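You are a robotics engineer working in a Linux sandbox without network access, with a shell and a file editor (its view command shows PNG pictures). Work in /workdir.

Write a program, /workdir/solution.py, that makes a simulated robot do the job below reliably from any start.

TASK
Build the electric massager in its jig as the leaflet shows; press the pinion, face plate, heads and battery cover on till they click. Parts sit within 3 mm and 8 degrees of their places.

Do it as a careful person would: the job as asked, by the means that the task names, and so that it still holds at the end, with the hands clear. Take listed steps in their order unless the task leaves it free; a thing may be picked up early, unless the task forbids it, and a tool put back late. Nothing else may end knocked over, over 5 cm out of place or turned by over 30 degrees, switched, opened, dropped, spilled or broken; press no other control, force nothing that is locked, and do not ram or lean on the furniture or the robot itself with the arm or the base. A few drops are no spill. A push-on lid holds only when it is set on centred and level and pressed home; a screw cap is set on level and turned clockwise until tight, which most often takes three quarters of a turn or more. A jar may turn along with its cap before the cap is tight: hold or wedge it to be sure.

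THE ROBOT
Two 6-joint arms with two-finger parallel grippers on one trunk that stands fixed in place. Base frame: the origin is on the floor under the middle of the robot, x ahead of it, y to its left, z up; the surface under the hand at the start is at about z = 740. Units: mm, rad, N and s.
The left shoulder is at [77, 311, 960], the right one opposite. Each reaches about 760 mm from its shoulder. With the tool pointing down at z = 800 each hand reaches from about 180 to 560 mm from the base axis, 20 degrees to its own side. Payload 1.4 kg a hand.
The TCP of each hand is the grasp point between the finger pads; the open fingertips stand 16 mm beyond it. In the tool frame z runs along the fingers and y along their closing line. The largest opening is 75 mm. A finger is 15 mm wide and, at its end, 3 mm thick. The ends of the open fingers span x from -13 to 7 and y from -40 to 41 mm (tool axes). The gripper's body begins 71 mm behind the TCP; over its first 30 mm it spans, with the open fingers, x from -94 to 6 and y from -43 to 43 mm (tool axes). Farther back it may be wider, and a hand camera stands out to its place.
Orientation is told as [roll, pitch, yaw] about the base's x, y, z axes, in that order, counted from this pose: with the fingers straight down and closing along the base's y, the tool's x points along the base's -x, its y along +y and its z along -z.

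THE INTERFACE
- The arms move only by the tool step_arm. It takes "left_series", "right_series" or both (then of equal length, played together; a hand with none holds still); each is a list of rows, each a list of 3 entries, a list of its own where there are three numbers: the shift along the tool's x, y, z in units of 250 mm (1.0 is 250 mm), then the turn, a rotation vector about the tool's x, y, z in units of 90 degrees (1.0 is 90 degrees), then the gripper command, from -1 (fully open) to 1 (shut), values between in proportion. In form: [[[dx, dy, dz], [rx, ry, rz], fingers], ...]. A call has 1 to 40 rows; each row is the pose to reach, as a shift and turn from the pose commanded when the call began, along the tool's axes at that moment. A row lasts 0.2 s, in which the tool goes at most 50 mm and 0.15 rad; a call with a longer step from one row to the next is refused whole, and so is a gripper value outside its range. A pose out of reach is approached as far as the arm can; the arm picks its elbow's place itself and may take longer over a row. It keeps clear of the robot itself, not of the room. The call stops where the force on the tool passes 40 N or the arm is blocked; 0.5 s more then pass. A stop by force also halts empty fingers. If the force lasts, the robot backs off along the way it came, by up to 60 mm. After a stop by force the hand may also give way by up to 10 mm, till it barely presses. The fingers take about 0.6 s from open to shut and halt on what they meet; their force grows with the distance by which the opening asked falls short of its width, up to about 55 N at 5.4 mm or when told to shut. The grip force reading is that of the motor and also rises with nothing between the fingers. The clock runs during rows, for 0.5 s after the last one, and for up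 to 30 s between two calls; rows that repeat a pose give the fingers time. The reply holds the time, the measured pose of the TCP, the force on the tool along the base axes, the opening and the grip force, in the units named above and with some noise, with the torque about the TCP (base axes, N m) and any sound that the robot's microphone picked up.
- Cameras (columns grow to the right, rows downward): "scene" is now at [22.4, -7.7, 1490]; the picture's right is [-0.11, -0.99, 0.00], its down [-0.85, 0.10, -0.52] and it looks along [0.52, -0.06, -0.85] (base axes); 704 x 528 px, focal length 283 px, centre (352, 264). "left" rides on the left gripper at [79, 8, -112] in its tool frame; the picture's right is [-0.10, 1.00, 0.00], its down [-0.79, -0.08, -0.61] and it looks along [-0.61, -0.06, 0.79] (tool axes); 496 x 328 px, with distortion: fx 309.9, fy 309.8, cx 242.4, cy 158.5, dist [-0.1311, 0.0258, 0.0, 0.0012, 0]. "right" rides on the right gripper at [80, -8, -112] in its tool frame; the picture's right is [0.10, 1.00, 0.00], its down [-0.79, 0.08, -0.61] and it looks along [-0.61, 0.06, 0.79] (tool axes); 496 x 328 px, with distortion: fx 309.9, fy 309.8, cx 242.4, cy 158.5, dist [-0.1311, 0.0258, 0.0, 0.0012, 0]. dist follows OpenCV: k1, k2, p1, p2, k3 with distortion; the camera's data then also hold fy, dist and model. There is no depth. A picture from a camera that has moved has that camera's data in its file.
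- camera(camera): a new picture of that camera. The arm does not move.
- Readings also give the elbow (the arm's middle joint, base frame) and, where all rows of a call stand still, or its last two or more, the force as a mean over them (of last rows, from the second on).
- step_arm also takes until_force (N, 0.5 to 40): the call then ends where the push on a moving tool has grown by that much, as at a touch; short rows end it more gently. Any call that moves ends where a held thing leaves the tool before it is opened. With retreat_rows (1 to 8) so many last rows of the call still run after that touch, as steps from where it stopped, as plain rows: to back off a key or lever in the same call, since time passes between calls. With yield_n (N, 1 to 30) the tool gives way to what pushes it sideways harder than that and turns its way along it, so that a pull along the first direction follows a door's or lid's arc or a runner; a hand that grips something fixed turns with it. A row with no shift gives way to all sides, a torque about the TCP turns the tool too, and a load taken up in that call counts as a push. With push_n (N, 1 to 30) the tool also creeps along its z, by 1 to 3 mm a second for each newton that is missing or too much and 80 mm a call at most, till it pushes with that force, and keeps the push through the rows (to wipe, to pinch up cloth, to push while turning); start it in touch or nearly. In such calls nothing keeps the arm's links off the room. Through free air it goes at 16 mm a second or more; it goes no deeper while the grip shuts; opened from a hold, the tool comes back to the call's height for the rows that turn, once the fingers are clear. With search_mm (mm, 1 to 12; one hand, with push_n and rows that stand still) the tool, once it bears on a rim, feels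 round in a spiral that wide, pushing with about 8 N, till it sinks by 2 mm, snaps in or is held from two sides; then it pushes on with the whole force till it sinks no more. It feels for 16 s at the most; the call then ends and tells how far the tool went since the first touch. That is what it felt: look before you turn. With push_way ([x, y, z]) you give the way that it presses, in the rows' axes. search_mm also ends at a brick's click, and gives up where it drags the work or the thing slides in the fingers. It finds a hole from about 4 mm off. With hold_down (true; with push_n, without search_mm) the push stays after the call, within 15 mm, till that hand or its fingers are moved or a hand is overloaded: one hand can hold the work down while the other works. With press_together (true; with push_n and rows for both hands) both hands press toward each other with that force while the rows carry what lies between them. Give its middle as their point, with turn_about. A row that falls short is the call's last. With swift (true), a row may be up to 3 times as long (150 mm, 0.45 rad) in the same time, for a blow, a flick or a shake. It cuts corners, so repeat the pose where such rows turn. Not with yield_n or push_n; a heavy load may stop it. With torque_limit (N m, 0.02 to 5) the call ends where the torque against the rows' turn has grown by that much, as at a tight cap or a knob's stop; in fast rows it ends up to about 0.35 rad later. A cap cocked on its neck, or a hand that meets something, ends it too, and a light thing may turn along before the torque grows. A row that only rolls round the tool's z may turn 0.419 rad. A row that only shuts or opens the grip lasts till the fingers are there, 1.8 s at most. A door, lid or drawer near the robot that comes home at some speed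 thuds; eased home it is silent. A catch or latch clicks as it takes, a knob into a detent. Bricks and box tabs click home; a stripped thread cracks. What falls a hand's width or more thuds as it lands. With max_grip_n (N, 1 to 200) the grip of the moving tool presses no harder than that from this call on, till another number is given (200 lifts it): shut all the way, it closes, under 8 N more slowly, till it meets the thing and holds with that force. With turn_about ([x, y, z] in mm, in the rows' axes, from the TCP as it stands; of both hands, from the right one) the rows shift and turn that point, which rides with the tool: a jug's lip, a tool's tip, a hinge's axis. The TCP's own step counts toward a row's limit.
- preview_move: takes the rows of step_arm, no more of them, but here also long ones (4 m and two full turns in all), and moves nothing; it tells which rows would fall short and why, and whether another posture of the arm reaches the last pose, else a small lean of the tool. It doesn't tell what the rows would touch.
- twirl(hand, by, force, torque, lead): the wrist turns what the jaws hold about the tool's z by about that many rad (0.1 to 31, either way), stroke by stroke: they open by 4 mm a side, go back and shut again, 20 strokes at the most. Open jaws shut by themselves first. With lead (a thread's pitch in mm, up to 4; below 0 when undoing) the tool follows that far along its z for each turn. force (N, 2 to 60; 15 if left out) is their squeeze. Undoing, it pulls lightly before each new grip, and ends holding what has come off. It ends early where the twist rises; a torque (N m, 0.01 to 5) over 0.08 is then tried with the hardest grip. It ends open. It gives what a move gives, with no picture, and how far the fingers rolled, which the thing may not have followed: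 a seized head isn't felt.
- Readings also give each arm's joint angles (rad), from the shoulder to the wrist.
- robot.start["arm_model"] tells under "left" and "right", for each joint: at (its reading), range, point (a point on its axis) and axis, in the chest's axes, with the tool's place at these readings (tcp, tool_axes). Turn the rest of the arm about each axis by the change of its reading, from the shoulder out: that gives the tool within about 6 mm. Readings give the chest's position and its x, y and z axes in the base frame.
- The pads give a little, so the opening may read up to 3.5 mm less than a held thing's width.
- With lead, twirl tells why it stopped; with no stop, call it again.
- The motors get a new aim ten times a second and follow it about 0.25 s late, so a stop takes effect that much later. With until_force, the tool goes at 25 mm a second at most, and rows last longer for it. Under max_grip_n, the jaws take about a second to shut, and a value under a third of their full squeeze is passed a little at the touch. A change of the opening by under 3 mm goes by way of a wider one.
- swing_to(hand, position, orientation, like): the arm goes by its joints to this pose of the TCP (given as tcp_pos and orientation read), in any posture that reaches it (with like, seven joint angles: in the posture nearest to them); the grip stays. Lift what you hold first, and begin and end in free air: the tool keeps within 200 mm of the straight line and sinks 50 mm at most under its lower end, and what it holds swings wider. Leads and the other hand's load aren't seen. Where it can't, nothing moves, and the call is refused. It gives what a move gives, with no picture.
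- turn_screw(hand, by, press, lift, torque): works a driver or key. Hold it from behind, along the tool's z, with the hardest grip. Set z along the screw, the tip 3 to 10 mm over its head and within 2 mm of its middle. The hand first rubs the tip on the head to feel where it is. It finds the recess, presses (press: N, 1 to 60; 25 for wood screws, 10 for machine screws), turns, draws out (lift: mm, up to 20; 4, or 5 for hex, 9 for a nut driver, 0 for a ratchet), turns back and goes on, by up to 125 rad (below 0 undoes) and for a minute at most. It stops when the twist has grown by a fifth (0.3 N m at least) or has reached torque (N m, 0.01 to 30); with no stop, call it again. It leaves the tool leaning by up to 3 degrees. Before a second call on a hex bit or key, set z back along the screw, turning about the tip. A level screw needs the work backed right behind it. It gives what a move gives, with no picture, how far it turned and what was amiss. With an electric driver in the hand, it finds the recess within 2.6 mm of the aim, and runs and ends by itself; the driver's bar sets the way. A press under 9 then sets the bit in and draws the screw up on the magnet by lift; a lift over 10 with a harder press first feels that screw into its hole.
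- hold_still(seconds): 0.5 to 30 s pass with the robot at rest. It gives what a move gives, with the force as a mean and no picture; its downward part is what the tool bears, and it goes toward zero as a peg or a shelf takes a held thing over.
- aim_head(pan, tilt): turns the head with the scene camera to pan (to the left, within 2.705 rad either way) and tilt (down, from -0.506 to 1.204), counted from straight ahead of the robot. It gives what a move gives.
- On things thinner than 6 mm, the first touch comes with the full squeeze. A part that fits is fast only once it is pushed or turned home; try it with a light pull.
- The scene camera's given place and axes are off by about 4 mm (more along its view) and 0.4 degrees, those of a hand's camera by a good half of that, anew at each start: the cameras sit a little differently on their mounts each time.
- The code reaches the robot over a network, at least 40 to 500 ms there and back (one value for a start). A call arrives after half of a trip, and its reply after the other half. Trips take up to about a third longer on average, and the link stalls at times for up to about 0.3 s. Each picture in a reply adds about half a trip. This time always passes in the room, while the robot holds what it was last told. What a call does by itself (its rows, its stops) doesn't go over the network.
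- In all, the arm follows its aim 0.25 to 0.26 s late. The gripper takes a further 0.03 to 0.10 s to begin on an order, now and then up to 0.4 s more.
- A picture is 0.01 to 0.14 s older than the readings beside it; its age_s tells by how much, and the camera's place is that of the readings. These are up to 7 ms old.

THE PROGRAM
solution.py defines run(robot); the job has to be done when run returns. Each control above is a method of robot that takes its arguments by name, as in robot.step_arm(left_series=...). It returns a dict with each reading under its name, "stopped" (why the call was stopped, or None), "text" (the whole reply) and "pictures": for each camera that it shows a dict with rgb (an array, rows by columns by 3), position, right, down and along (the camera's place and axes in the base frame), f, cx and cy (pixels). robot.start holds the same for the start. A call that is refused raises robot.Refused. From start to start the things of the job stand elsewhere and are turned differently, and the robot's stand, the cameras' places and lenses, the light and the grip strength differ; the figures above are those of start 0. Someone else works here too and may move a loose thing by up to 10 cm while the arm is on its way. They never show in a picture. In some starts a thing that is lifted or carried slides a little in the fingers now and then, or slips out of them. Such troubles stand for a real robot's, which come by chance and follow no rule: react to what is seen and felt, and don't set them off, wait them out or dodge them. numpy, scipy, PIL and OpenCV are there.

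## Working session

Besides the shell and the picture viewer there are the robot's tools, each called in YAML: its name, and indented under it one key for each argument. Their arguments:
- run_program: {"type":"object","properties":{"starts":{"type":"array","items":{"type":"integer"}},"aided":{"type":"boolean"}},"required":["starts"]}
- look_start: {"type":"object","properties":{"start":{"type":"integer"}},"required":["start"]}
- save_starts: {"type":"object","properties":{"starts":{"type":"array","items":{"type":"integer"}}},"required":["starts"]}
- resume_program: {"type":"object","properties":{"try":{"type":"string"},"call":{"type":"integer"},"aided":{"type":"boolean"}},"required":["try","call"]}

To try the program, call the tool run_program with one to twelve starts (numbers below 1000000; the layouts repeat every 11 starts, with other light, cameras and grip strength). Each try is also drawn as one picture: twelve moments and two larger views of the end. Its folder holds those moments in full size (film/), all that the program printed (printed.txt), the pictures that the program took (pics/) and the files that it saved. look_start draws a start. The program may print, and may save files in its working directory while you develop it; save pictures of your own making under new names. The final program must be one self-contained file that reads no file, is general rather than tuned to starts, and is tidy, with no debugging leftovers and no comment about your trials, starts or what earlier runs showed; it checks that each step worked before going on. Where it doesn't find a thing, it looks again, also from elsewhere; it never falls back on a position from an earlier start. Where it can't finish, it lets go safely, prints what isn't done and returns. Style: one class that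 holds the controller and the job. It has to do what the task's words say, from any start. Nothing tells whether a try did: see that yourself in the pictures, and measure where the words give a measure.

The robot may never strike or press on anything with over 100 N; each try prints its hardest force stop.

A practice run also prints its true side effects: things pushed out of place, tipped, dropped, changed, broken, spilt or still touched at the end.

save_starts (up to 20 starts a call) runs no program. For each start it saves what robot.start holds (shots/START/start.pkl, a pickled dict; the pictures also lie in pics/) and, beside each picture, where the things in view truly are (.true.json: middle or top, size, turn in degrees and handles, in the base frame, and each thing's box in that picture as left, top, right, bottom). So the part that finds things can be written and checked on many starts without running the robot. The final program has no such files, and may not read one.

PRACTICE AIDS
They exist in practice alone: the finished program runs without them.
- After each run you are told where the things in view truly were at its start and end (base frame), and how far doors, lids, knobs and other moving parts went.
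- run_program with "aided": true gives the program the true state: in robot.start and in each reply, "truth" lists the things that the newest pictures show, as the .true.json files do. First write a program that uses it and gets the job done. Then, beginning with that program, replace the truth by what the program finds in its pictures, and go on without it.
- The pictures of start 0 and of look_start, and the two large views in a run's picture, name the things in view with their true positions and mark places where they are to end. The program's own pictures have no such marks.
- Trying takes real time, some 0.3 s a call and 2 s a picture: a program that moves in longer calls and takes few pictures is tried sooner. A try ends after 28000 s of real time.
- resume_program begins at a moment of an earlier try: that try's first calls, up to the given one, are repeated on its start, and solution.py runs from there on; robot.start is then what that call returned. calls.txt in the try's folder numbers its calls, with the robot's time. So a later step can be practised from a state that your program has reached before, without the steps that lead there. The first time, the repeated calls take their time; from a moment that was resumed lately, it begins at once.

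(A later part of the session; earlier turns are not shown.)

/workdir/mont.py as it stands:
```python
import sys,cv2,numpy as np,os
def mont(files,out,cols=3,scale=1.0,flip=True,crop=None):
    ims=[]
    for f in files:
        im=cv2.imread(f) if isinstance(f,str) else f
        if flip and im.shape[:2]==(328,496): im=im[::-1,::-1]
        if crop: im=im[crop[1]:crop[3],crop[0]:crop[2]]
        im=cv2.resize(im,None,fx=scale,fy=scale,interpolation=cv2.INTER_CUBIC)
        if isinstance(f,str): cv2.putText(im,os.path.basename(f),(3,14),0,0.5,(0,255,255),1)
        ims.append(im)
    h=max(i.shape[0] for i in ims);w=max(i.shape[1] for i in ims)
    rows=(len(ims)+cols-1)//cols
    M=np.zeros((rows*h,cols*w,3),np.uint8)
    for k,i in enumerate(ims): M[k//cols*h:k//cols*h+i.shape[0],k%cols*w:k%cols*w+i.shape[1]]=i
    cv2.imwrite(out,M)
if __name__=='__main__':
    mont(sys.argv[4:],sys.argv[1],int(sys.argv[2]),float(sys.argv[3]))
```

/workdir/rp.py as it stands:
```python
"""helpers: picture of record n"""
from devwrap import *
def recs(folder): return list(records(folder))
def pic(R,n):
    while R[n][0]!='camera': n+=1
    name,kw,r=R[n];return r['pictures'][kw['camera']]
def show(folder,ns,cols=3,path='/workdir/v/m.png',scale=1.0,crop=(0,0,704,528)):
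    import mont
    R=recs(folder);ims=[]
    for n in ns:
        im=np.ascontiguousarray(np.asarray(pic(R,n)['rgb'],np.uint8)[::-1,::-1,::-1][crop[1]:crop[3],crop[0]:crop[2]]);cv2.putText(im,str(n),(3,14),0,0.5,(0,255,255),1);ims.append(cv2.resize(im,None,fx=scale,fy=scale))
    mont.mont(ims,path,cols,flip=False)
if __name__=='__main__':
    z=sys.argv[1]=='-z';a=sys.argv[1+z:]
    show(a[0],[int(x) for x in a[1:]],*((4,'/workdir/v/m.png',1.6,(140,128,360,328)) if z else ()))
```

View /workdir/v/m.png

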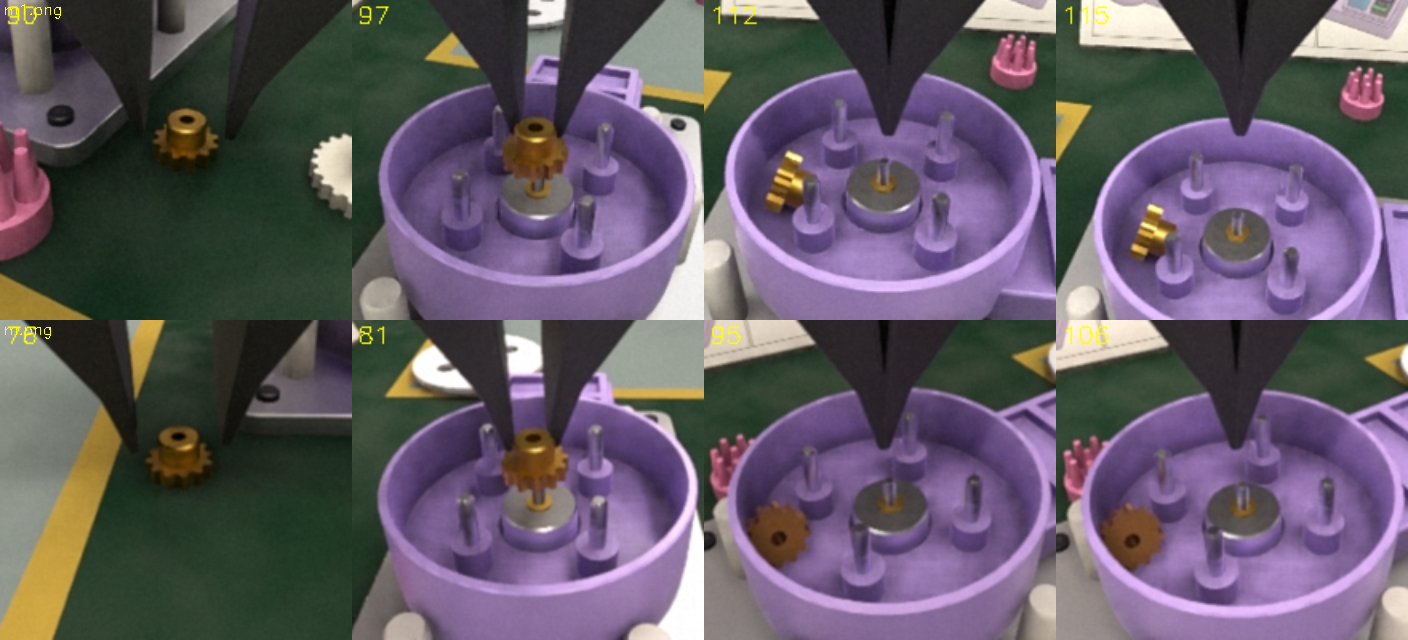

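```bash
cd /workdir && sed -n '/PLAN switch/,/^473/p' runs/017_start42/trace.txt | cut -c1-170 | head -n 100; OMP_NUM_THREADS=1 python3 rp.py runs/017_start42 359 366 370 378 384 400 406 415 501
```

```text
282 t684 PLAN switch True left 16 25.0 [1.0 1.0] [8.9 2.0] 2.4 [303.8 431.1] [494.4 26.0] 
285 t695 sight switch 0.73 True 144 [1.8 -0.70 0.23 0.04 0.08 0.10] 
287 t699 sight switch 0.65 True 141 [-0.36 0.39 -0.11 0.20 0.04 0.14] 
287 t699 grasp miss [1.3 0.25 0.93 0.17 -0.23 0.01] 
288 t702 gripped 14.6 57.5 
290 t708 held 0.55 0.55 [0.74 0.00 -0.19 0.04 -0.90 -0.00] [0.67 -0.07 0.56 0.14 -0.09 -0.11] 
290 t708 align [2.8 1.2 18.3 -0.35 -0.31 1.4] [0.00 0.00 0.00] 
292 t712 held 0.53 0.52 [1.0 -0.05 -0.29 0.09 -1.0 0.02] [0.53 -0.10 0.60 0.13 -0.01 -0.07] 
292 t712 align [2.3 -0.02 7.2 -0.73 -0.38 -0.75] [0.00 0.00 0.00] 
294 t717 held 0.54 0.51 [1.0 -0.02 -0.26 0.10 -1.1 0.03] [0.57 -0.09 0.58 0.14 -0.03 -0.14] 
294 t717 align [0.56 0.39 7.4 0.10 0.10 0.10] [0.00 0.00 0.00] 
294 t717 try [-0.59 0.37 0.00] [0.00 0.00 -0.00] 
295 t722 lowered [1.9 -2.3 4.0] [1.1 -0.10 4.9] 
296 t723 urged [2.1 -2.5 3.8] [0.10 0.30 6.0] 
297 t724 pressed [1.3 -2.8 2.8] [-1.1 0.40 7.4] 4 
298 t724 held 0.56 0.54 [1.4 -0.02 -0.48 0.13 -1.2 -0.11] [0.51 -0.13 0.59 0.06 0.03 0.06] 
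298 t724 align [1.6 -2.4 5.0 -0.56 -0.67 0.02] [-1.1 0.07 1.0] 
299 t726 try [-1.4 1.7 0.00] [0.00 0.00 -0.00] 
300 t731 lowered [-0.43 -0.66 5.7] [-0.90 0.20 5.2] 
301 t732 urged [-0.08 -0.44 5.4] [-0.20 0.90 5.7] 
302 t734 pressed [-0.48 -0.21 4.2] [-2.6 3.5 4.4] 4 
303 t734 held 0.54 0.54 [0.58 -0.02 -0.03 0.02 -0.91 0.11] [0.40 -0.06 0.71 0.09 -0.01 -0.10] 
303 t734 align [-0.29 -0.15 4.8 -0.18 -0.59 -0.31] [-1.3 0.09 1.2] 
304 t736 try [-0.96 2.0 0.00] [0.00 0.00 -0.00] 
305 t740 lowered [-0.89 0.34 6.1] [0.00 0.60 5.5] 
306 t741 urged [-0.78 0.14 5.9] [0.20 0.60 7.3] 
307 t743 pressed [-0.99 -0.01 5.3] [-1.7 2.5 4.9] 4 
308 t743 held 0.52 0.52 [0.22 0.03 0.15 0.05 -0.75 -0.02] [0.45 -0.05 0.70 0.11 0.05 -0.20] 
308 t743 align [-0.84 -0.52 5.0 -0.22 -0.22 -0.52] [-1.2 0.08 1.1] 
309 t745 try [-0.38 2.1 0.00] [-2.0 0.13 0.00] 
310 t749 lowered [-1.5 -0.91 6.2] [0.50 -1.0 4.5] 
311 t751 urged [-0.62 -0.63 5.7] [0.50 0.60 7.5] 
312 t752 pressed [-0.83 -0.51 5.4] [-0.40 0.60 4.8] 4 
313 t752 held 0.52 0.52 [0.15 0.01 0.09 0.07 -0.55 -0.11] [0.45 -0.03 0.79 0.10 -0.05 -0.16] 
313 t752 align [-0.79 -0.63 5.1 -0.36 -0.47 -0.17] [-1.2 0.07 1.0] 
314 t754 try [-0.46 2.8 0.00] [2.0 -0.13 -0.00] 
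315 t759 lowered [1.2 0.49 2.1] [-0.60 1.0 2.7] 
316 t760 home [1.5 0.20 1.8] [-0.90 -0.60 5.1] 
317 t761 pressed [0.97 -0.64 1.2] [-0.60 -0.90 7.7] 4 
317 t761 release 2.3 
321 t767 rests at [0.76 -0.17 0.39 -0.09 -0.21 0.48] 0.74 
321 t767 PLAN battery True left 18 20.0 [1.0 1.0] [13.3 2.1] 2.4 [289.0 115.4] [494.4 49.0] 
323 t774 sight battery 0.86 True 100 [0.50 -1.0 0.51 -0.13 0.01 -0.46] 
325 t778 sight battery 0.71 True 100 [-0.48 0.55 0.69 -0.15 0.05 0.17] 
325 t778 grasp miss [1.0 -0.80 3.0 -0.46 -0.10 0.09] 
327 t782 sight battery 0.72 True 100 [0.74 0.50 -0.66 -0.12 0.05 0.17] 
327 t782 grasp miss [-0.62 1.1 -0.90 0.17 0.25 0.47] 
328 t784 gripped 16.7 58.3 
330 t791 held 0.76 0.77 [-0.14 0.00 0.16 -0.01 -0.07 -0.01] [0.10 -0.10 0.43 -0.10 -0.02 0.22] 
330 t791 align [-2.3 -3.5 20.2 -0.15 0.01 0.52] [0.00 0.00 0.00] 
332 t795 held 0.74 0.74 [0.11 -0.03 0.01 -0.11 -0.18 0.10] [0.15 -0.03 0.42 0.05 -0.09 0.14] 
332 t795 align [0.88 0.80 8.5 -0.26 0.24 -0.25] [0.00 0.00 0.00] 
332 t795 try [-0.61 0.35 0.00] [0.00 0.00 -0.00] 
333 t800 lowered [-0.88 0.85 4.5] [0.80 -0.10 4.9] 
334 t802 urged [-0.52 0.79 4.2] [0.90 -1.6 7.0] 
335 t803 pressed [-0.30 1.7 4.2] [0.60 -1.0 7.6] 4 
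336 t803 held 0.76 0.76 [0.19 0.02 -0.04 0.05 -0.27 0.09] [0.32 -0.05 0.34 -0.00 -0.04 0.06] 
336 t803 align [0.83 2.1 5.0 -0.17 -0.18 0.16] [-0.33 0.02 0.36] 
337 t805 try [-0.84 -0.98 0.00] [0.00 0.00 -0.00] 
338 t810 lowered [-0.46 -0.60 3.1] [0.20 -0.40 0.60] 
339 t811 urged [0.23 -0.68 1.3] [0.40 0.00 6.3] 
340 t812 home [0.23 -0.78 1.2] [-0.10 0.00 5.8] 
341 t814 pressed [0.05 -0.45 0.82] [-0.20 -1.2 6.4] 4 
341 t814 release 2.3 
343 t816 HEARD pop 
345 t819 rests at [0.91 -0.21 0.33 -0.03 -0.33 -0.11] 0.87 
352 t834 HEARD snap 
352 t834 tapped face plate [0.54 0.51 -0.85] [0.10 0.20 5.7] 3 
353 t835 tapped face plate [0.23 0.21 -1.5] [0.00 1.0 7.9] 6 
356 t840 PLAN battery cover True right 56 40.0 [0.78 0.96] [15.0 8.7] 2.5 [568.0 -299.6] [494.4 38.0] 
359 t851 sight battery cover 0.88 True 150 [4.4 -0.07 0.26 -0.13 0.18 -0.20] 
361 t855 sight battery cover 0.80 True 164 [0.94 -0.40 -0.55 -0.26 0.05 -0.03] 
361 t855 grasp miss [0.66 -0.33 -0.98 -0.20 0.14 -0.01] 
362 t858 gripped 54.7 57.9 
363 t866 HEARD thud 
363 t866 INCOMPLETE stopped in row 40 (right hand): the held thing left the tool; the commanded pose is now the measured one 0.00  | heard: thud / stopped in row 40 (righ
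363 t866 SETBACK the battery cover slipped out 
363 t866 RECOVER battery cover 0.00 54.7 [499.3 0.64 896.0] 
368 t876 new battery cover [455.3 -101.0] 0.65 [] 
368 t876 PLAN battery cover True left 56 35.0 [0.68 1.0] [15.0 8.7] 2.7 [455.3 -101.0] [494.4 38.0] 
371 t889 sight battery cover 0.60 True 147 [5.1 0.95 2.1 -0.08 0.41 0.25] 
373 t893 sight battery cover 0.53 False 163 [0.61 -2.8 1.0 -0.12 -0.12 -0.62] 
373 t893 grasp miss [-6.2 -4.8 5.5 -0.11 0.13 -0.89] 
375 t897 sight battery cover 0.55 False 164 [-0.03 -0.24 -0.16 -0.04 -0.03 0.17] 
375 t897 grasp miss [-2.1 -4.8 4.5 -0.80 -0.64 -0.13] 
377 t901 sight battery cover 0.54 False 163 [-0.32 2.6 -0.12 -0.05 -0.04 -0.24] 
377 t901 grasp miss [-2.6 0.11 4.3 -0.43 -0.18 -0.40] 
379 t906 sight battery cover 0.53 False 163 [-0.18 0.65 -0.00 0.02 0.02 0.69] 
379 t906 grasp miss [-1.4 -0.74 1.7 -0.30 -0.16 0.38] 
381 t910 sight battery cover 0.52 False 163 [0.16 0.33 0.20 0.10 0.01 0.00] 
381 t910 grasp miss [-1.3 -1.3 2.8 -0.20 -0.08 -0.25] 
382 t912 gripped 54.7 58.2 
384 t919 SETBACK the housing isn't seen 
384 t919 RECOVER battery cover 54.7 54.7 [496.2 48.0 836.4] 
389 t935 set down [460.9 -101.0 742.8] [0.70 -1.7 4.4] 
393 t940 sight battery cover 0.64 True 139 [2.9 0.50 3.1 -0.14 0.40 -0.30] 
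396 t946 PLAN battery cover True right 56 40.0 [1.0 0.96] [15.0 8.7] 2.3 [463.7 -100.5] [494.4 38.0] 
399 t958 sight battery cover 0.66 True 134 [-1.4 0.65 -7.0 -0.04 0.02 -0.12] 
401 t963 sight battery cover 0.51 False 164 [-1.1 0.97 1.0 0.03 -0.12 -0.05] 
401 t963 grasp miss [0.61 3.0 0.94 0.38 -0.33 -0.06] 
```

View /workdir/v/m.png

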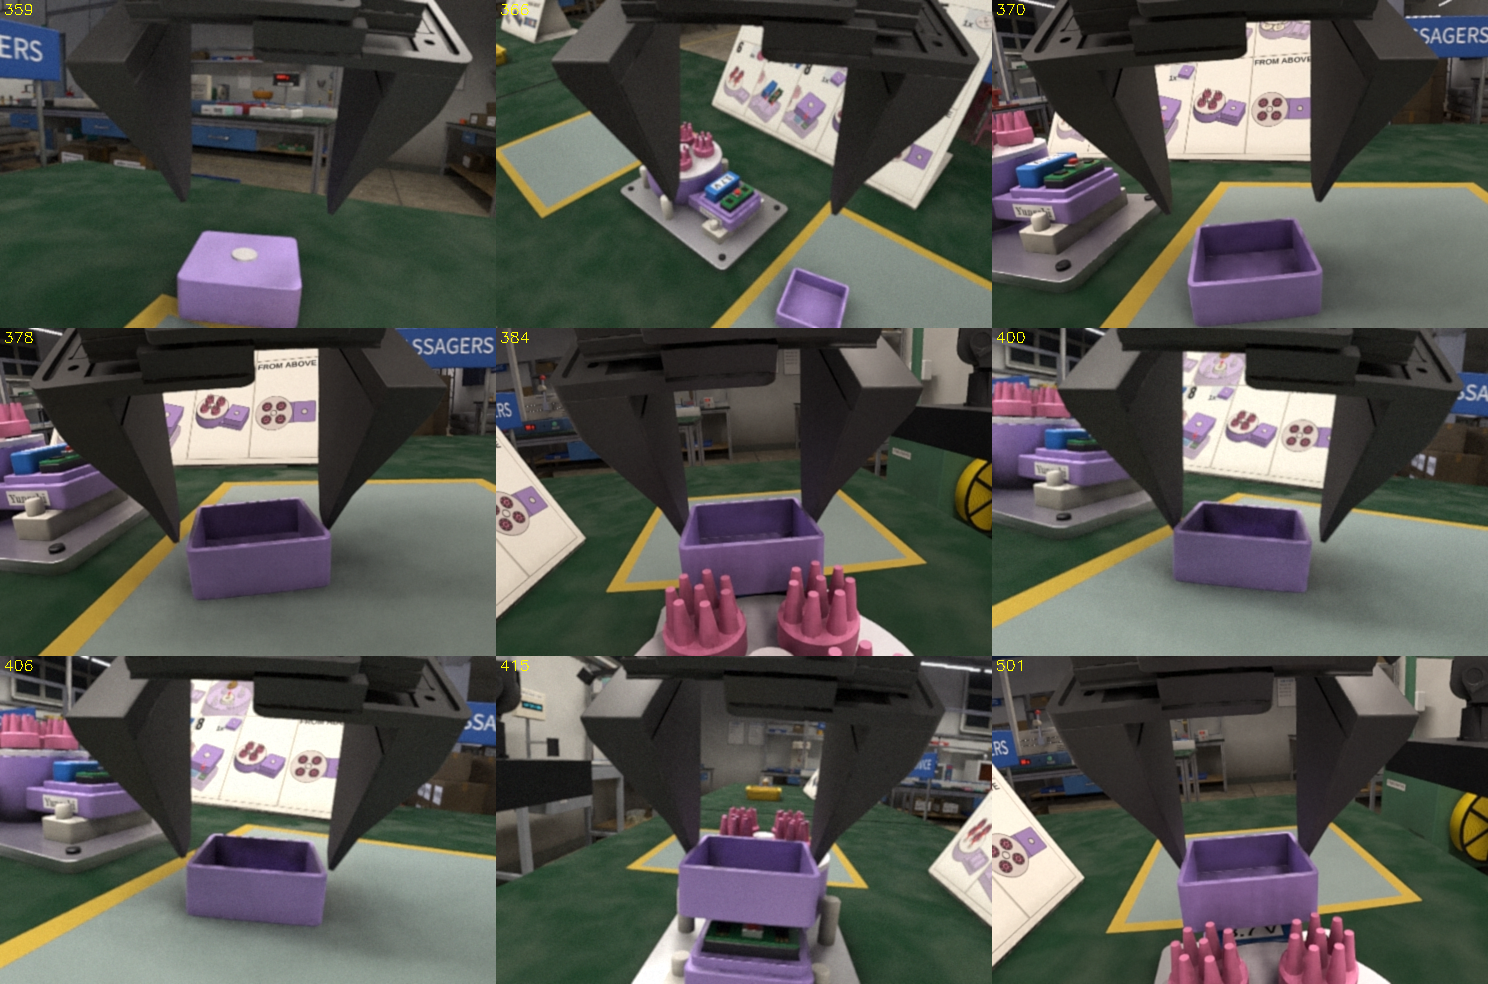

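```bash
cd /workdir && sed -n '/^148/,/^172/p' runs/017_start33/trace.txt | cut -c1-200; echo;  grep -B6 -A3 INCOMPLETE runs/017_start35/trace.txt | cut -c1-330; echo; grep -B8 -A12 INCOMPLETE runs/017_start39/trace.txt | cut -c1-420; grep "PLAN batt" runs/017_start37/trace.txt | cut -c1-150; OMP_NUM_THREADS=1 python3 rp.py runs/017_start37 350 374 394 429 458 480 && cp v/m.png v/m1.png;  OMP_NUM_THREADS=1 python3 rp.py runs/017_start39 160 163 168 && python3 mont.py v/m.png 1 1.0 v/m1.png v/m.png
```

```text
148 t357 rests at [0.44 -0.57 -0.49 0.12 -0.21 0.32] 0.73 
148 t357 PLAN face plate True right 16 30.0 [1.0 1.0] [11.3 4.9] 2.9 [583.3 -171.9] [542.6 17.5] 
151 t369 sight face plate 0.84 True 242 [1.7 3.1 -0.79 -0.05 0.21 -2.0] 
153 t373 sight face plate 0.83 True 309 [-0.01 -0.11 -0.12 0.01 -0.07 -0.09] 
153 t373 grasp miss [-0.22 -0.37 -0.33 0.02 0.10 0.04] 
154 t374 gripped 14.3 54.8 
156 t379 held 0.81 0.81 [0.00 0.00 -0.00 0.00 -0.00 -0.01] [0.10 0.27 0.67 0.24 0.12 0.01] 
156 t379 align [-0.68 -2.4 25.3 -0.43 0.38 -0.24] [0.00 0.00 0.00] 
158 t382 held 0.83 0.83 [0.01 0.01 0.00 0.01 -0.00 -0.01] [0.13 0.29 0.68 0.26 0.00 0.01] 
158 t382 align [-0.56 1.6 17.7 -0.12 -0.06 0.25] [0.00 0.00 0.00] 
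158 t382 try [-0.58 -0.38 0.00] [0.00 0.00 0.00] 
159 t386 lowered [-0.66 0.96 12.6] [1.4 0.70 6.5] 
160 t388 urged [-0.45 1.4 12.4] [2.1 0.40 7.0] 
161 t389 pressed [-0.80 0.21 11.1] [1.2 0.30 9.5] 6 
162 t391 pressed [-2.0 -0.39 9.4] [-2.2 -1.5 9.7] 10 
163 t392 pressed [-2.9 -1.4 7.3] [-2.8 -2.8 15.5] 14 
164 t394 pressed [-5.0 -2.3 4.4] [0.30 0.30 19.1] 18 
165 t395 INCOMPLETE stopped in row 3 (right hand): the arm was blocked; the commanded pose is now the measured one 14.3  | stops so far: 1 / stopped in row 3 (right hand): the arm was blocked; the com
165 t395 pressed [0.56 2.0 12.8] [-0.30 -0.40 3.5] 22 
166 t395 held 0.80 0.81 [-0.02 -0.03 0.02 -0.02 0.03 0.00] [-0.08 0.11 0.69 -0.45 0.84 0.00] 
166 t395 align [0.08 2.7 13.2 0.29 -0.29 -0.42] [0.10 0.15 -0.15] 
167 t397 try [-0.47 -1.7 0.00] [0.00 0.00 0.00] 
168 t401 lowered [-2.4 -0.89 5.2] [-0.30 -0.60 1.8] 
169 t402 HEARD snap 
169 t402 home [-1.3 -0.05 -0.52] [1.6 0.50 5.0] 
170 t404 pressed [-1.7 -0.43 -2.6] [2.8 0.70 10.5] 6 
170 t404 release 8.0 
173 t409 PLAN head True right 26 35.0 [1.0 1.0] [4.9 5.0] 2.8 [549.2 -289.8] [560.6 35.5] 
175 t415 sight head 0.67 True 187 [0.40 -2.0 -0.76 -0.15 -0.05 -0.24] 
177 t419 sight head 0.44 True 164 [0.75 2.3 -0.53 -0.08 0.04 0.93] 
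177 t419 grasp miss [7.9 4.9 1.7 0.73 -1.2 -0.14] 
179 t423 sight head 0.51 True 184 [-0.81 -0.55 -0.01 0.04 0.04 2.6] 
179 t423 grasp miss [0.20 1.9 0.31 0.33 -0.42 0.24] 
180 t424 gripped 25.1 54.8 
182 t430 held 0.45 0.44 [-1.1 -1.2 1.0 0.14 -0.47 -0.25] [1.3 0.67 2.6 0.16 0.38 0.25] 
182 t430 align [-1.5 2.5 16.0 -0.22 0.50 -0.00] [0.00 0.00 0.00] 
184 t433 held 0.49 0.47 [-0.43 -0.36 0.45 0.42 -0.15 0.02] [1.3 0.62 2.6 0.12 0.40 -0.03] 
184 t433 align [-2.7 3.7 7.2 0.15 0.63 -0.00] [0.00 0.00 0.00] 
186 t437 held 0.49 0.46 [-0.83 -0.78 0.71 0.21 0.09 0.14] [1.3 0.60 2.7 0.14 0.39 -0.14] 
186 t437 align [-2.7 3.0 6.8 -0.07 0.28 -0.00] [0.00 0.00 0.00] 
188 t441 held 0.52 0.50 [-0.57 -0.52 0.51 0.31 -0.02 -0.01] [1.3 0.65 2.7 0.14 0.44 0.00] 
188 t441 align [-1.7 3.1 10.2 -0.10 0.23 -0.00] [0.00 0.00 0.00] 
190 t445 held 0.52 0.50 [-0.40 -0.34 0.26 -0.02 0.43 -0.07] [1.2 0.62 2.7 0.07 0.46 0.07] 
190 t445 align [-1.9 0.09 8.4 -0.28 0.53 0.00] [0.00 0.00 0.00] 
190 t445 try [-0.58 -0.39 0.00] [0.00 0.00 0.00] 
191 t450 lowered [1.3 1.3 4.2] [1.8 0.60 2.0] 
192 t451 home [3.2 2.0 2.7] [1.2 0.60 3.9] 
193 t452 pressed [1.7 0.55 -0.85] [0.50 0.80 7.7] 6 
194 t454 HEARD snap 
194 t454 pressed [0.64 0.49 -5.3] [0.60 1.1 12.1] 10 
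195 t456 pressed [-1.9 1.5 -8.1] [-3.9 -2.7 15.2] 14 
195 t456 release 2.3 
198 t461 PLAN head True left 26 40.0 [0.92 0.96] [5.0 4.1] 2.5 [355.8 -259.4] [560.6 -0.45] 
201 t477 sight head 0.06 False 178 [9.4 3.5 10.5 0.00 -0.04 -3.7] 
201 t477 SETBACK the head isn't where it was 
204 t483 PLAN head True right 26 35.0 [1.0 1.0] [4.3 2.7] 2.4 [603.9 -305.0] [560.6 -0.45] 
207 t497 sight head 0.71 True 173 [-0.12 1.1 0.59 -0.20 0.16 -0.62] 
209 t501 sight head 0.56 True 184 [0.55 -0.02 -0.30 -0.10 0.05 -0.46] 
209 t501 grasp miss [1.9 4.7 -3.4 0.61 -0.15 -0.01] 
211 t505 sight head 0.59 True 184 [-0.66 0.19 -0.22 -0.08 -0.02 1.4] 
211 t505 grasp miss [1.7 2.8 0.57 0.58 -0.07 0.19] 
213 t509 sight head 0.58 True 184 [0.03 -0.10 0.27 -0.03 -0.01 0.18] 
213 t509 grasp miss [0.24 1.7 -2.2 0.30 0.02 -0.02] 
215 t512 sight head 0.61 True 182 [0.10 0.04 0.01 0.00 -0.03 0.09] 
215 t512 grasp miss [0.59 0.45 -0.53 0.02 0.24 0.20] 
216 t514 gripped 24.6 55.3 
218 t520 held 0.48 0.48 [-1.6 -0.03 1.1 0.03 -0.41 0.97] [0.12 -0.02 0.09 -0.16 -0.01 -0.96] 
218 t520 align [-3.5 0.93 14.2 -1.1 0.42 0.00] [0.00 0.00 0.00] 
220 t523 held 0.46 0.46 [-0.79 -0.08 0.52 -0.08 -0.52 0.25] [-0.14 0.04 0.56 -0.12 -0.10 -0.26] 
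220 t523 align [-3.2 4.8 10.3 0.48 0.51 0.00] [0.00 0.00 0.00] 
222 t527 held 0.47 0.46 [-1.3 -0.10 0.84 -0.11 -0.70 0.92] [-0.11 -0.01 0.40 -0.15 0.03 -0.92] 
222 t527 align [-0.92 3.4 10.9 0.21 0.39 0.00] [0.00 0.00 0.00] 
224 t530 held 0.45 0.44 [-0.78 -0.08 0.48 -0.09 -0.39 0.44] [-0.16 0.03 0.56 -0.11 -0.07 -0.44] 
224 t530 align [-0.45 0.28 7.4 -0.01 0.16 0.00] [0.00 0.00 0.00] 
224 t530 try [-0.60 -0.36 0.00] [0.00 0.00 0.00] 
225 t535 lowered [-0.23 -0.56 6.7] [1.1 0.70 4.5] 
226 t536 urged [1.3 0.53 4.7] [0.70 0.50 4.4] 
227 t538 home [1.6 0.45 2.2] [0.20 0.90 6.7] 
228 t540 HEARD snap 
228 t540 pressed [0.69 -1.2 -2.1] [1.1 1.1 7.8] 6 
229 t541 pressed [0.35 -0.76 -4.2] [0.90 1.8 13.6] 10 
229 t541 release 3.3 
232 t546 PLAN head True right 26 35.0 [1.0 0.97] [10.0 4.6] 2.8 [330.8 -326.9] [524.6 35.5] 
234 t552 sight head 0.73 True 148 [-1.2 -0.08 -4.5 -0.10 0.31 0.59] 
236 t557 sight head 0.64 True 179 [0.45 1.2 -0.52 -0.12 0.22 -0.12] 
236 t557 grasp miss [1.3 5.2 -6.4 0.52 0.06 0.11] 
238 t561 sight head 0.65 True 178 [0.24 -0.30 -0.59 -0.07 0.23 -0.07] 
238 t561 grasp miss [0.88 1.9 -3.8 0.60 0.20 0.02] 
240 t564 sight head 0.64 True 178 [0.20 -0.12 -0.17 0.06 0.05 0.32] 
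240 t564 grasp miss [0.91 0.71 -1.5 0.29 0.13 0.06] 
242 t568 sight head 0.61 True 178 [0.05 0.39 0.16 0.04 0.03 0.18] 
242 t568 grasp miss [0.67 1.5 -1.6 0.14 0.13 -0.11] 
244 t572 sight head 0.67 True 176 [-0.91 0.25 0.56 -0.09 0.02 0.50] 
244 t572 grasp miss [-0.91 0.52 -0.22 0.13 0.16 -0.13] 
245 t573 gripped 24.6 55.1 
247 t579 held 0.47 0.46 [1.4 -0.08 -0.83 0.08 0.70 0.77] [0.64 -0.09 0.23 -0.21 0.05 -0.78] 
247 t579 align [-3.6 2.0 8.0 -0.79 -0.09 0.00] [0.00 0.00 0.00] 
249 t583 held 0.48 0.47 [0.90 -0.19 -0.48 -0.25 -0.12 -0.40] [0.69 -0.03 0.14 -0.20 0.14 0.40] 
249 t583 align [-2.0 6.2 7.7 0.77 0.43 -0.00] [0.00 0.00 0.00] 
251 t587 held 0.49 0.49 [1.4 -0.13 -0.93 -0.15 0.99 0.66] [0.58 -0.06 0.24 -0.15 0.15 -0.65] 
251 t587 align [-1.3 4.3 7.7 0.41 0.13 0.00] [0.00 0.00 0.00] 
253 t591 held 0.47 0.46 [1.2 -0.09 -0.66 -0.14 0.51 0.52] [0.77 -0.09 0.07 -0.20 0.11 -0.52] 
253 t591 align [-2.7 1.5 7.6 -0.22 0.66 0.00] [0.00 0.00 0.00] 
255 t595 held 0.47 0.48 [0.88 -0.16 -0.44 -0.26 0.55 -0.18] [0.80 0.04 0.03 -0.08 0.26 0.18] 
255 t595 align [0.77 0.22 5.4 -0.22 0.28 0.00] [0.00 0.00 0.00] 
255 t595 try [-0.57 -0.41 0.00] [0.00 0.00 -0.00] 
256 t599 lowered [-1.3 -2.7 6.5] [0.60 2.5 5.2] 
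257 t600 urged [-0.63 -2.0 5.8] [-0.30 1.3 6.8] 
258 t602 pressed [-1.2 -2.5 4.6] [1.1 0.90 8.6] 6 
259 t603 pressed [-1.4 -2.3 3.0] [1.1 2.0 11.2] 10 
260 t605 pressed [-2.5 -2.3 0.86] [0.00 -0.20 14.5] 14 
261 t606 HEARD snap 
261 t606 pressed [-4.2 -2.3 -8.1] [0.60 1.6 18.6] 18 
262 t607 pressed [-6.2 -2.6 -11.3] [1.2 1.8 23.1] 22 
262 t607 release 8.0 
267 t619 new head [317.1 -201.8] 0.68 [] 
267 t619 PLAN head True right 26 35.0 [1.0 1.0] [4.9 4.0] 2.8 [317.1 -201.8] [524.6 -0.48] 
269 t626 sight head 0.80 True 182 [0.78 2.6 0.33 0.14 0.06 -1.1] 
271 t631 sight head 0.67 True 177 [-0.42 0.69 -0.69 0.11 0.03 -0.43] 
271 t631 grasp miss [3.0 4.8 -5.3 0.77 -0.08 0.12] 
273 t635 sight head 0.67 True 177 [-0.07 0.54 -0.19 0.09 0.02 -0.10] 
273 t635 grasp miss [4.4 5.2 -5.2 0.85 0.04 0.11] 
275 t638 sight head 0.69 True 177 [-0.19 -0.12 0.26 0.03 -0.09 0.63] 
275 t638 grasp miss [4.2 4.0 -5.2 0.77 -0.08 0.02] 
277 t642 sight head 0.67 True 179 [0.05 -0.37 0.15 0.08 -0.04 -0.19] 
277 t642 grasp miss [5.1 3.7 -5.4 0.99 -0.20 0.13] 
279 t646 sight head 0.68 True 179 [0.22 -0.57 -0.10 0.06 -0.07 -0.15] 
279 t646 grasp miss [4.4 3.4 -4.9 0.92 -0.22 0.19] 
279 t646 SETBACK the hand doesn't get to the head 
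282 t651 PLAN head True right 26 35.0 [1.0 1.0] [4.7 4.1] 2.8 [317.5 -199.0] [524.6 -0.48] 
284 t656 sight head 0.76 True 187 [-0.71 -0.15 0.72 0.04 0.25 -0.19] 
286 t660 sight head 0.64 True 174 [-0.46 0.67 -0.55 0.07 0.17 0.26] 
286 t660 grasp miss [4.7 4.4 -3.8 0.85 0.08 0.14] 
288 t664 sight head 0.64 True 183 [-1.3 0.20 0.08 -0.01 0.16 -0.57] 
288 t664 grasp miss [-0.08 2.2 -2.7 0.30 -0.27 0.18] 
290 t668 sight head 0.66 True 182 [-0.11 0.19 -0.08 0.10 0.02 -0.34] 
290 t668 grasp miss [1.6 1.8 -2.0 0.31 0.05 0.08] 
292 t671 sight head 0.64 True 183 [-0.63 -0.00 0.13 0.00 0.01 0.12] 
292 t671 grasp miss [0.20 2.3 -1.7 0.57 0.07 0.04] 
294 t675 sight head 0.65 True 183 [-0.11 0.12 -0.06 0.07 0.04 -0.37] 
294 t675 grasp miss [1.7 1.0 -2.1 0.65 0.06 -0.09] 
295 t676 gripped 24.3 55.2 
297 t682 held 0.50 0.50 [0.03 0.04 0.05 0.31 -0.28 0.10] [0.12 0.30 0.46 0.07 -0.11 -0.09] 
297 t682 align [0.29 -0.51 18.6 -0.34 -0.73 0.00] [0.00 0.00 0.00] 
299 t685 held 0.46 0.45 [0.10 0.13 -0.01 0.29 -0.22 -0.06] [0.16 0.36 0.43 0.07 -0.10 0.06] 
299 t685 align [0.13 1.3 9.9 -0.21 0.02 -0.00] [0.00 0.00 0.00] 
299 t685 try [-0.59 -0.38 0.00] [0.00 0.00 0.00] 
300 t690 lowered [0.97 -0.79 5.0] [1.6 0.50 2.5] 
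301 t691 home [0.89 0.64 3.6] [-0.80 -0.70 5.6] 
302 t693 pressed [0.30 -0.20 0.27] [-1.3 -0.90 7.8] 6 
303 t695 HEARD snap 
303 t695 pressed [-0.18 -0.99 -3.9] [-0.40 -1.3 12.2] 10 
304 t696 pressed [-1.2 -1.7 -5.6] [-0.20 -0.10 16.3] 14 
304 t696 release 8.0 
307 t702 PLAN switch False left 16 25.0 [1.0 1.0] [8.9 9.9] 2.4 [429.9 415.2] [370.0 0.00] 
310 t713 sight switch 0.76 True 144 [0.46 -2.6 1.8 0.15 -0.03 -0.49] 
312 t717 sight switch 0.60 True 141 [-0.14 0.93 0.05 0.08 -0.10 0.41] 
312 t717 grasp miss [2.5 2.0 3.0 0.10 -0.72 0.39] 
314 t721 sight switch 0.64 True 140 [-0.11 -1.1 -0.65 -0.07 -0.02 0.70] 
314 t721 grasp miss [-0.46 -0.36 -0.20 0.08 -0.05 0.46] 
315 t722 gripped 14.6 54.8 
319 t734 set down [370.3 -1.3 739.2] [-0.40 1.0 2.7] 
323 t740 sight switch 0.76 True 144 [3.0 0.32 0.99 -0.13 -0.02 0.55] 
323 t740 PLAN switch True right 16 25.0 [1.0 1.0] [9.9 2.0] 2.4 [373.4 -0.95] [542.7 -71.6] 
326 t754 sight switch 0.70 True 127 [-1.9 3.9 0.96 0.10 0.00 0.11] 
328 t757 sight switch 0.45 True 122 [-0.18 0.44 -1.2 0.04 -0.01 0.12] 
328 t757 grasp miss [4.6 0.99 0.49 -0.11 -0.95 0.12] 
330 t761 sight switch 0.45 True 126 [-0.69 -0.30 0.25 0.09 0.02 -0.80] 
330 t761 grasp miss [1.7 -1.2 0.23 0.04 -0.32 -0.86] 
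331 t762 gripped 14.6 54.7 
333 t769 held 0.53 0.52 [0.95 0.10 -0.27 0.07 -0.97 -0.11] [0.39 -0.06 0.64 -0.01 -0.19 0.10] 
333 t769 align [-0.32 0.66 16.6 -0.85 -0.34 1.00] [0.00 0.00 0.00] 
335 t773 held 0.52 0.50 [-0.92 -0.11 1.0 -0.07 -0.62 0.13] [0.14 -0.06 0.67 -0.05 0.06 0.07] 
335 t773 align [0.56 -4.4 7.1 -0.51 0.09 -0.37] [0.00 0.00 0.00] 
337 t777 held 0.53 0.51 [-0.70 -0.14 0.82 -0.09 -0.63 0.15] [0.37 -0.00 0.53 0.01 0.01 0.04] 
337 t777 align [0.98 -1.3 8.8 0.10 -0.14 -0.22] [0.00 0.00 0.00] 
337 t777 try [-0.63 -0.30 0.00] [0.00 0.00 0.00] 
338 t781 lowered [-0.34 0.44 0.42] [-0.10 -0.60 3.7] 
339 t782 pressed [-0.99 0.21 -0.57] [1.4 0.60 7.3] 4 
339 t782 release 2.3 
343 t787 rests at [0.60 0.23 0.15 -0.28 -0.22 -0.69] 0.64 
343 t787 PLAN battery True left 18 35.0 [1.0 0.85] [13.5 2.0] 2.1 [464.1 247.7] [542.6 -48.6] 
346 t798 sight battery 0.79 True 100 [-1.5 0.11 0.15 0.21 -0.07 -0.24] 
348 t802 sight battery 0.80 True 100 [0.70 1.7 -0.94 0.07 -0.12 0.09] 
348 t802 grasp miss [2.0 3.6 -0.56 0.26 -0.44 0.15] 
350 t806 sight battery 0.80 True 100 [-0.44 -1.3 0.57 0.11 -0.02 -0.07] 
350 t806 grasp miss [-1.5 -0.10 -0.06 0.21 0.17 0.06] 
351 t807 gripped 16.7 54.9 
353 t813 held 0.65 0.66 [0.19 -0.09 -0.07 -0.14 -0.09 -0.05] [0.00 -0.24 0.48 0.19 -0.05 0.10] 
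353 t813 align [0.36 -0.32 19.0 -0.46 0.13 1.1] [0.00 0.00 0.00] 
355 t817 held 0.59 0.56 [0.85 0.02 0.37 0.05 -1.7 0.15] [0.03 -0.32 0.36 0.07 0.01 0.03] 
355 t817 align [0.52 0.17 6.1 -0.34 0.36 -0.34] [0.00 0.00 0.00] 
355 t817 try [-0.57 0.41 0.00] [0.00 0.00 -0.00] 
356 t822 lowered [-0.15 -0.12 -0.20] [-1.7 2.8 1.3] 
357 t823 pressed [-0.13 0.64 -1.9] [0.00 -0.40 4.7] 4 
357 t823 release 2.3 
361 t828 rests at [0.56 0.05 0.66 -0.11 0.16 0.36] 0.87 
361 t828 PLAN battery cover True right 56 30.0 [1.0 0.94] [15.0 8.7] 2.9 [413.7 -166.0] [542.7 -59.6] 
364 t840 sight battery cover 0.75 True 154 [1.4 -0.62 0.50 -0.25 0.15 0.16] 
366 t844 sight battery cover 0.72 True 163 [0.41 0.53 -0.98 -0.14 0.01 0.12] 
366 t844 grasp miss [4.5 2.3 -1.3 0.56 -0.75 -0.16] 
368 t847 sight battery cover 0.75 True 163 [-0.03 -0.22 0.30 -0.08 0.01 0.16] 
368 t847 grasp miss [1.9 1.4 0.60 0.35 -0.30 0.23] 
370 t851 sight battery cover 0.73 True 163 [0.20 -0.10 -0.07 -0.06 0.03 -0.07] 
370 t851 grasp miss [0.24 0.08 -0.84 0.10 -0.03 -0.07] 
371 t853 gripped 54.8 55.1 
373 t860 held 0.80 0.80 [0.01 -0.02 0.02 0.00 -0.01 -0.02] [-0.01 -0.08 0.38 0.08 0.09 -0.23] 
373 t860 align [-0.13 -1.5 26.7 -0.88 -0.00 -0.02] [0.00 0.00 0.00] 
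375 t863 held 0.81 0.82 [0.01 -0.04 0.03 -0.01 -0.02 -0.10] [-0.06 -0.07 0.39 0.15 0.07 -0.21] 
375 t863 align [2.9 -2.3 23.4 -0.23 -0.35 -0.57] [0.00 0.00 0.00] 
377 t867 held 0.80 0.80 [0.05 -0.00 0.00 0.01 -0.06 -0.15] [-0.01 0.08 0.31 0.16 0.11 -0.12] 
377 t867 align [-1.6 1.6 19.7 -0.60 0.29 0.10] [0.00 0.00 0.00] 
379 t871 held 0.80 0.80 [0.00 0.01 0.00 0.02 0.00 -0.04] [-0.01 -0.05 0.38 0.12 0.10 -0.20] 
379 t871 align [-1.2 2.0 22.3 0.02 0.51 -0.07] [0.00 0.00 0.00] 
381 t875 held 0.78 0.77 [0.00 0.02 -0.01 0.01 -0.01 -0.07] [-0.03 0.15 0.28 0.13 0.09 -0.14] 
381 t875 align [-2.3 -1.7 20.6 -0.12 0.13 0.09] [0.00 0.00 0.00] 
381 t875 try [-0.63 -0.31 0.00] [-0.00 0.00 0.00] 
382 t881 lowered [0.22 -0.40 5.6] [-1.8 -0.20 2.3] 
383 t882 urged [0.56 -0.19 5.6] [1.8 -0.70 5.9] 
384 t884 pressed [0.51 -1.9 4.4] [-0.20 -0.70 6.9] 6 
385 t885 pressed [0.24 -3.4 3.4] [3.8 1.4 11.7] 10 
386 t886 HEARD snap 
386 t886 pressed [-1.3 -5.2 -2.5] [2.8 1.3 13.5] 14 
387 t888 pressed [-2.3 -6.0 -4.4] [4.0 0.80 19.3] 18 
387 t888 release 8.0 

289 t728 lowered [0.35 1.8 6.8] [-0.20 0.20 1.5] 
290 t730 urged [1.5 1.9 4.9] [-1.4 0.00 4.4] 
291 t731 home [1.5 2.0 4.1] [-1.9 -1.0 6.1] 
292 t734 pressed [-0.35 2.2 0.31] [0.80 -0.40 8.6] 6 
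293 t736 HEARD snap 
293 t736 pressed [-1.8 1.8 -4.8] [-3.5 -2.8 12.9] 10 
294 t738 INCOMPLETE stopped in row 4 (right hand): the arm was blocked; the commanded pose is now the measured one 24.8  | stops so far: 1 / stopped in row 4 (right hand): the arm was blocked; the commanded pose is now the measured one
294 t738 pressed [0.24 3.3 0.10] [-1.0 -0.50 3.4] 14 
294 t738 release 8.0 
297 t744 PLAN switch False left 42 40.0 [0.98 1.0] [10.3 10.0] 2.0 [649.0 490.7] [410.0 40.0] 

155 t366 sight gear 0.77 True 147 [-0.10 -3.6 -1.3 -0.02 -0.08 16.0] 
155 t366 grasp miss [0.46 -4.0 -0.93 0.06 -0.25 0.16] 
157 t369 sight gear 0.71 True 135 [1.6 -0.46 0.21 0.07 -0.01 0.20] 
157 t369 grasp miss [0.66 -1.8 5.2 -0.04 -0.18 -0.18] 
159 t373 sight gear 0.80 True 148 [2.1 -1.0 0.06 0.01 -0.03 0.14] 
159 t373 grasp miss [-0.57 0.56 -4.9 0.04 0.43 0.04] 
161 t376 sight gear 0.67 True 134 [1.3 -0.43 0.61 -0.01 -0.10 -0.18] 
161 t376 grasp miss [1.7 -0.71 8.5 -0.18 -0.11 -0.16] 
162 t379 INCOMPLETE stopped in row 9 (left hand): the force on the tool passed its limit at 40 N (the readings are from after the stop); the commanded pose is now the measured one 23.5  | stops so far: 1, the hardest at 40 N / stopped in row 9 (left hand): the force on the tool passed its limit at 40 N (the readings are from after the stop); the commanded pose is now the measured one
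162 t379 SETBACK the left arm was stopped on its way 
165 t383 PLAN gear False left 12 44.0 [0.37 1.0] [15.0 15.0] 2.9 [683.5 34.8] [390.0 80.0] 
167 t387 sight gear 0.89 True 109 [-2.2 4.0 -0.66 -0.09 -0.08 0.20] 
169 t391 sight gear 0.83 True 150 [-3.4 -1.3 -0.29 -0.01 0.01 -0.22] 
169 t391 grasp miss [-6.2 -0.37 -9.0 0.32 0.69 0.42] 
171 t394 sight gear 0.77 True 151 [-0.74 -0.48 0.01 0.01 0.05 -0.15] 
171 t394 grasp miss [-2.5 -1.2 -2.1 -0.02 0.11 -0.01] 
173 t397 sight gear 0.75 True 137 [-0.08 -0.10 -0.06 -0.09 -0.04 -0.06] 
173 t397 grasp miss [0.87 -1.4 2.6 0.02 -0.41 -0.26] 
175 t400 sight gear 0.81 True 149 [-0.33 0.50 0.03 0.07 0.00 0.29] 
175 t400 grasp miss [-3.1 1.4 -4.7 0.23 0.58 0.11] 
177 t404 sight gear 0.75 True 149 [-0.10 -0.16 0.30 0.03 0.04 -0.20] 
342 t767 PLAN battery True right 42 25.0 [1.0 1.0] [13.4 6.5] 3.0 [352.4 -20.1] [440.2 -348.0] 
362 t814 PLAN battery True right 42 25.0 [1.0 1.0] [15.0 6.5] 2.7 [351.6 -22.1] [440.2 -348.0] 
386 t867 PLAN battery True right 18 20.0 [1.0 1.0] [15.0 2.1] 2.4 [351.9 -21.9] [440.2 -348.0] 
420 t930 PLAN battery cover True right 56 35.0 [0.98 1.0] [15.0 7.0] 2.7 [551.6 -659.8] [440.2 -359.0] 
444 t976 PLAN battery cover True right 56 35.0 [0.81 1.0] [15.0 8.7] 2.4 [549.6 -657.1] [440.2 -359.0] 
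473 t1026 PLAN battery cover True right 56 35.0 [1.0 1.0] [15.0 7.0] 2.1 [551.1 -656.4] [440.2 -359.0] 
495 t1066 PLAN battery cover True right 56 35.0 [0.97 1.0] [15.0 7.0] 1.8 [552.5 -657.0] [440.2 -359.0] 
517 t1105 PLAN battery cover True right 56 35.0 [0.94 1.0] [15.0 7.0] 1.5 [552.7 -659.3] [440.2 -359.0] 
539 t1144 PLAN battery cover True right 56 35.0 [0.93 1.0] [15.0 7.0] 1.2 [553.2 -658.9] [440.2 -359.0] 
561 t1183 PLAN battery cover True right 56 35.0 [0.88 1.0] [15.0 7.0] 0.86 [554.8 -660.6] [440.2 -359.0] 
590 t1233 PLAN battery cover True right 56 35.0 [0.83 1.0] [15.0 7.0] 0.54 [558.2 -659.1] [440.2 -359.0] 
618 t1283 PLAN battery cover True right 56 35.0 [0.81 1.0] [15.0 7.0] 0.22 [559.0 -659.2] [440.2 -359.0] 
640 t1322 PLAN battery cover True right 56 35.0 [0.81 1.0] [15.0 7.0] -0.08 [558.5 -659.2] [440.2 -359.0] 
```

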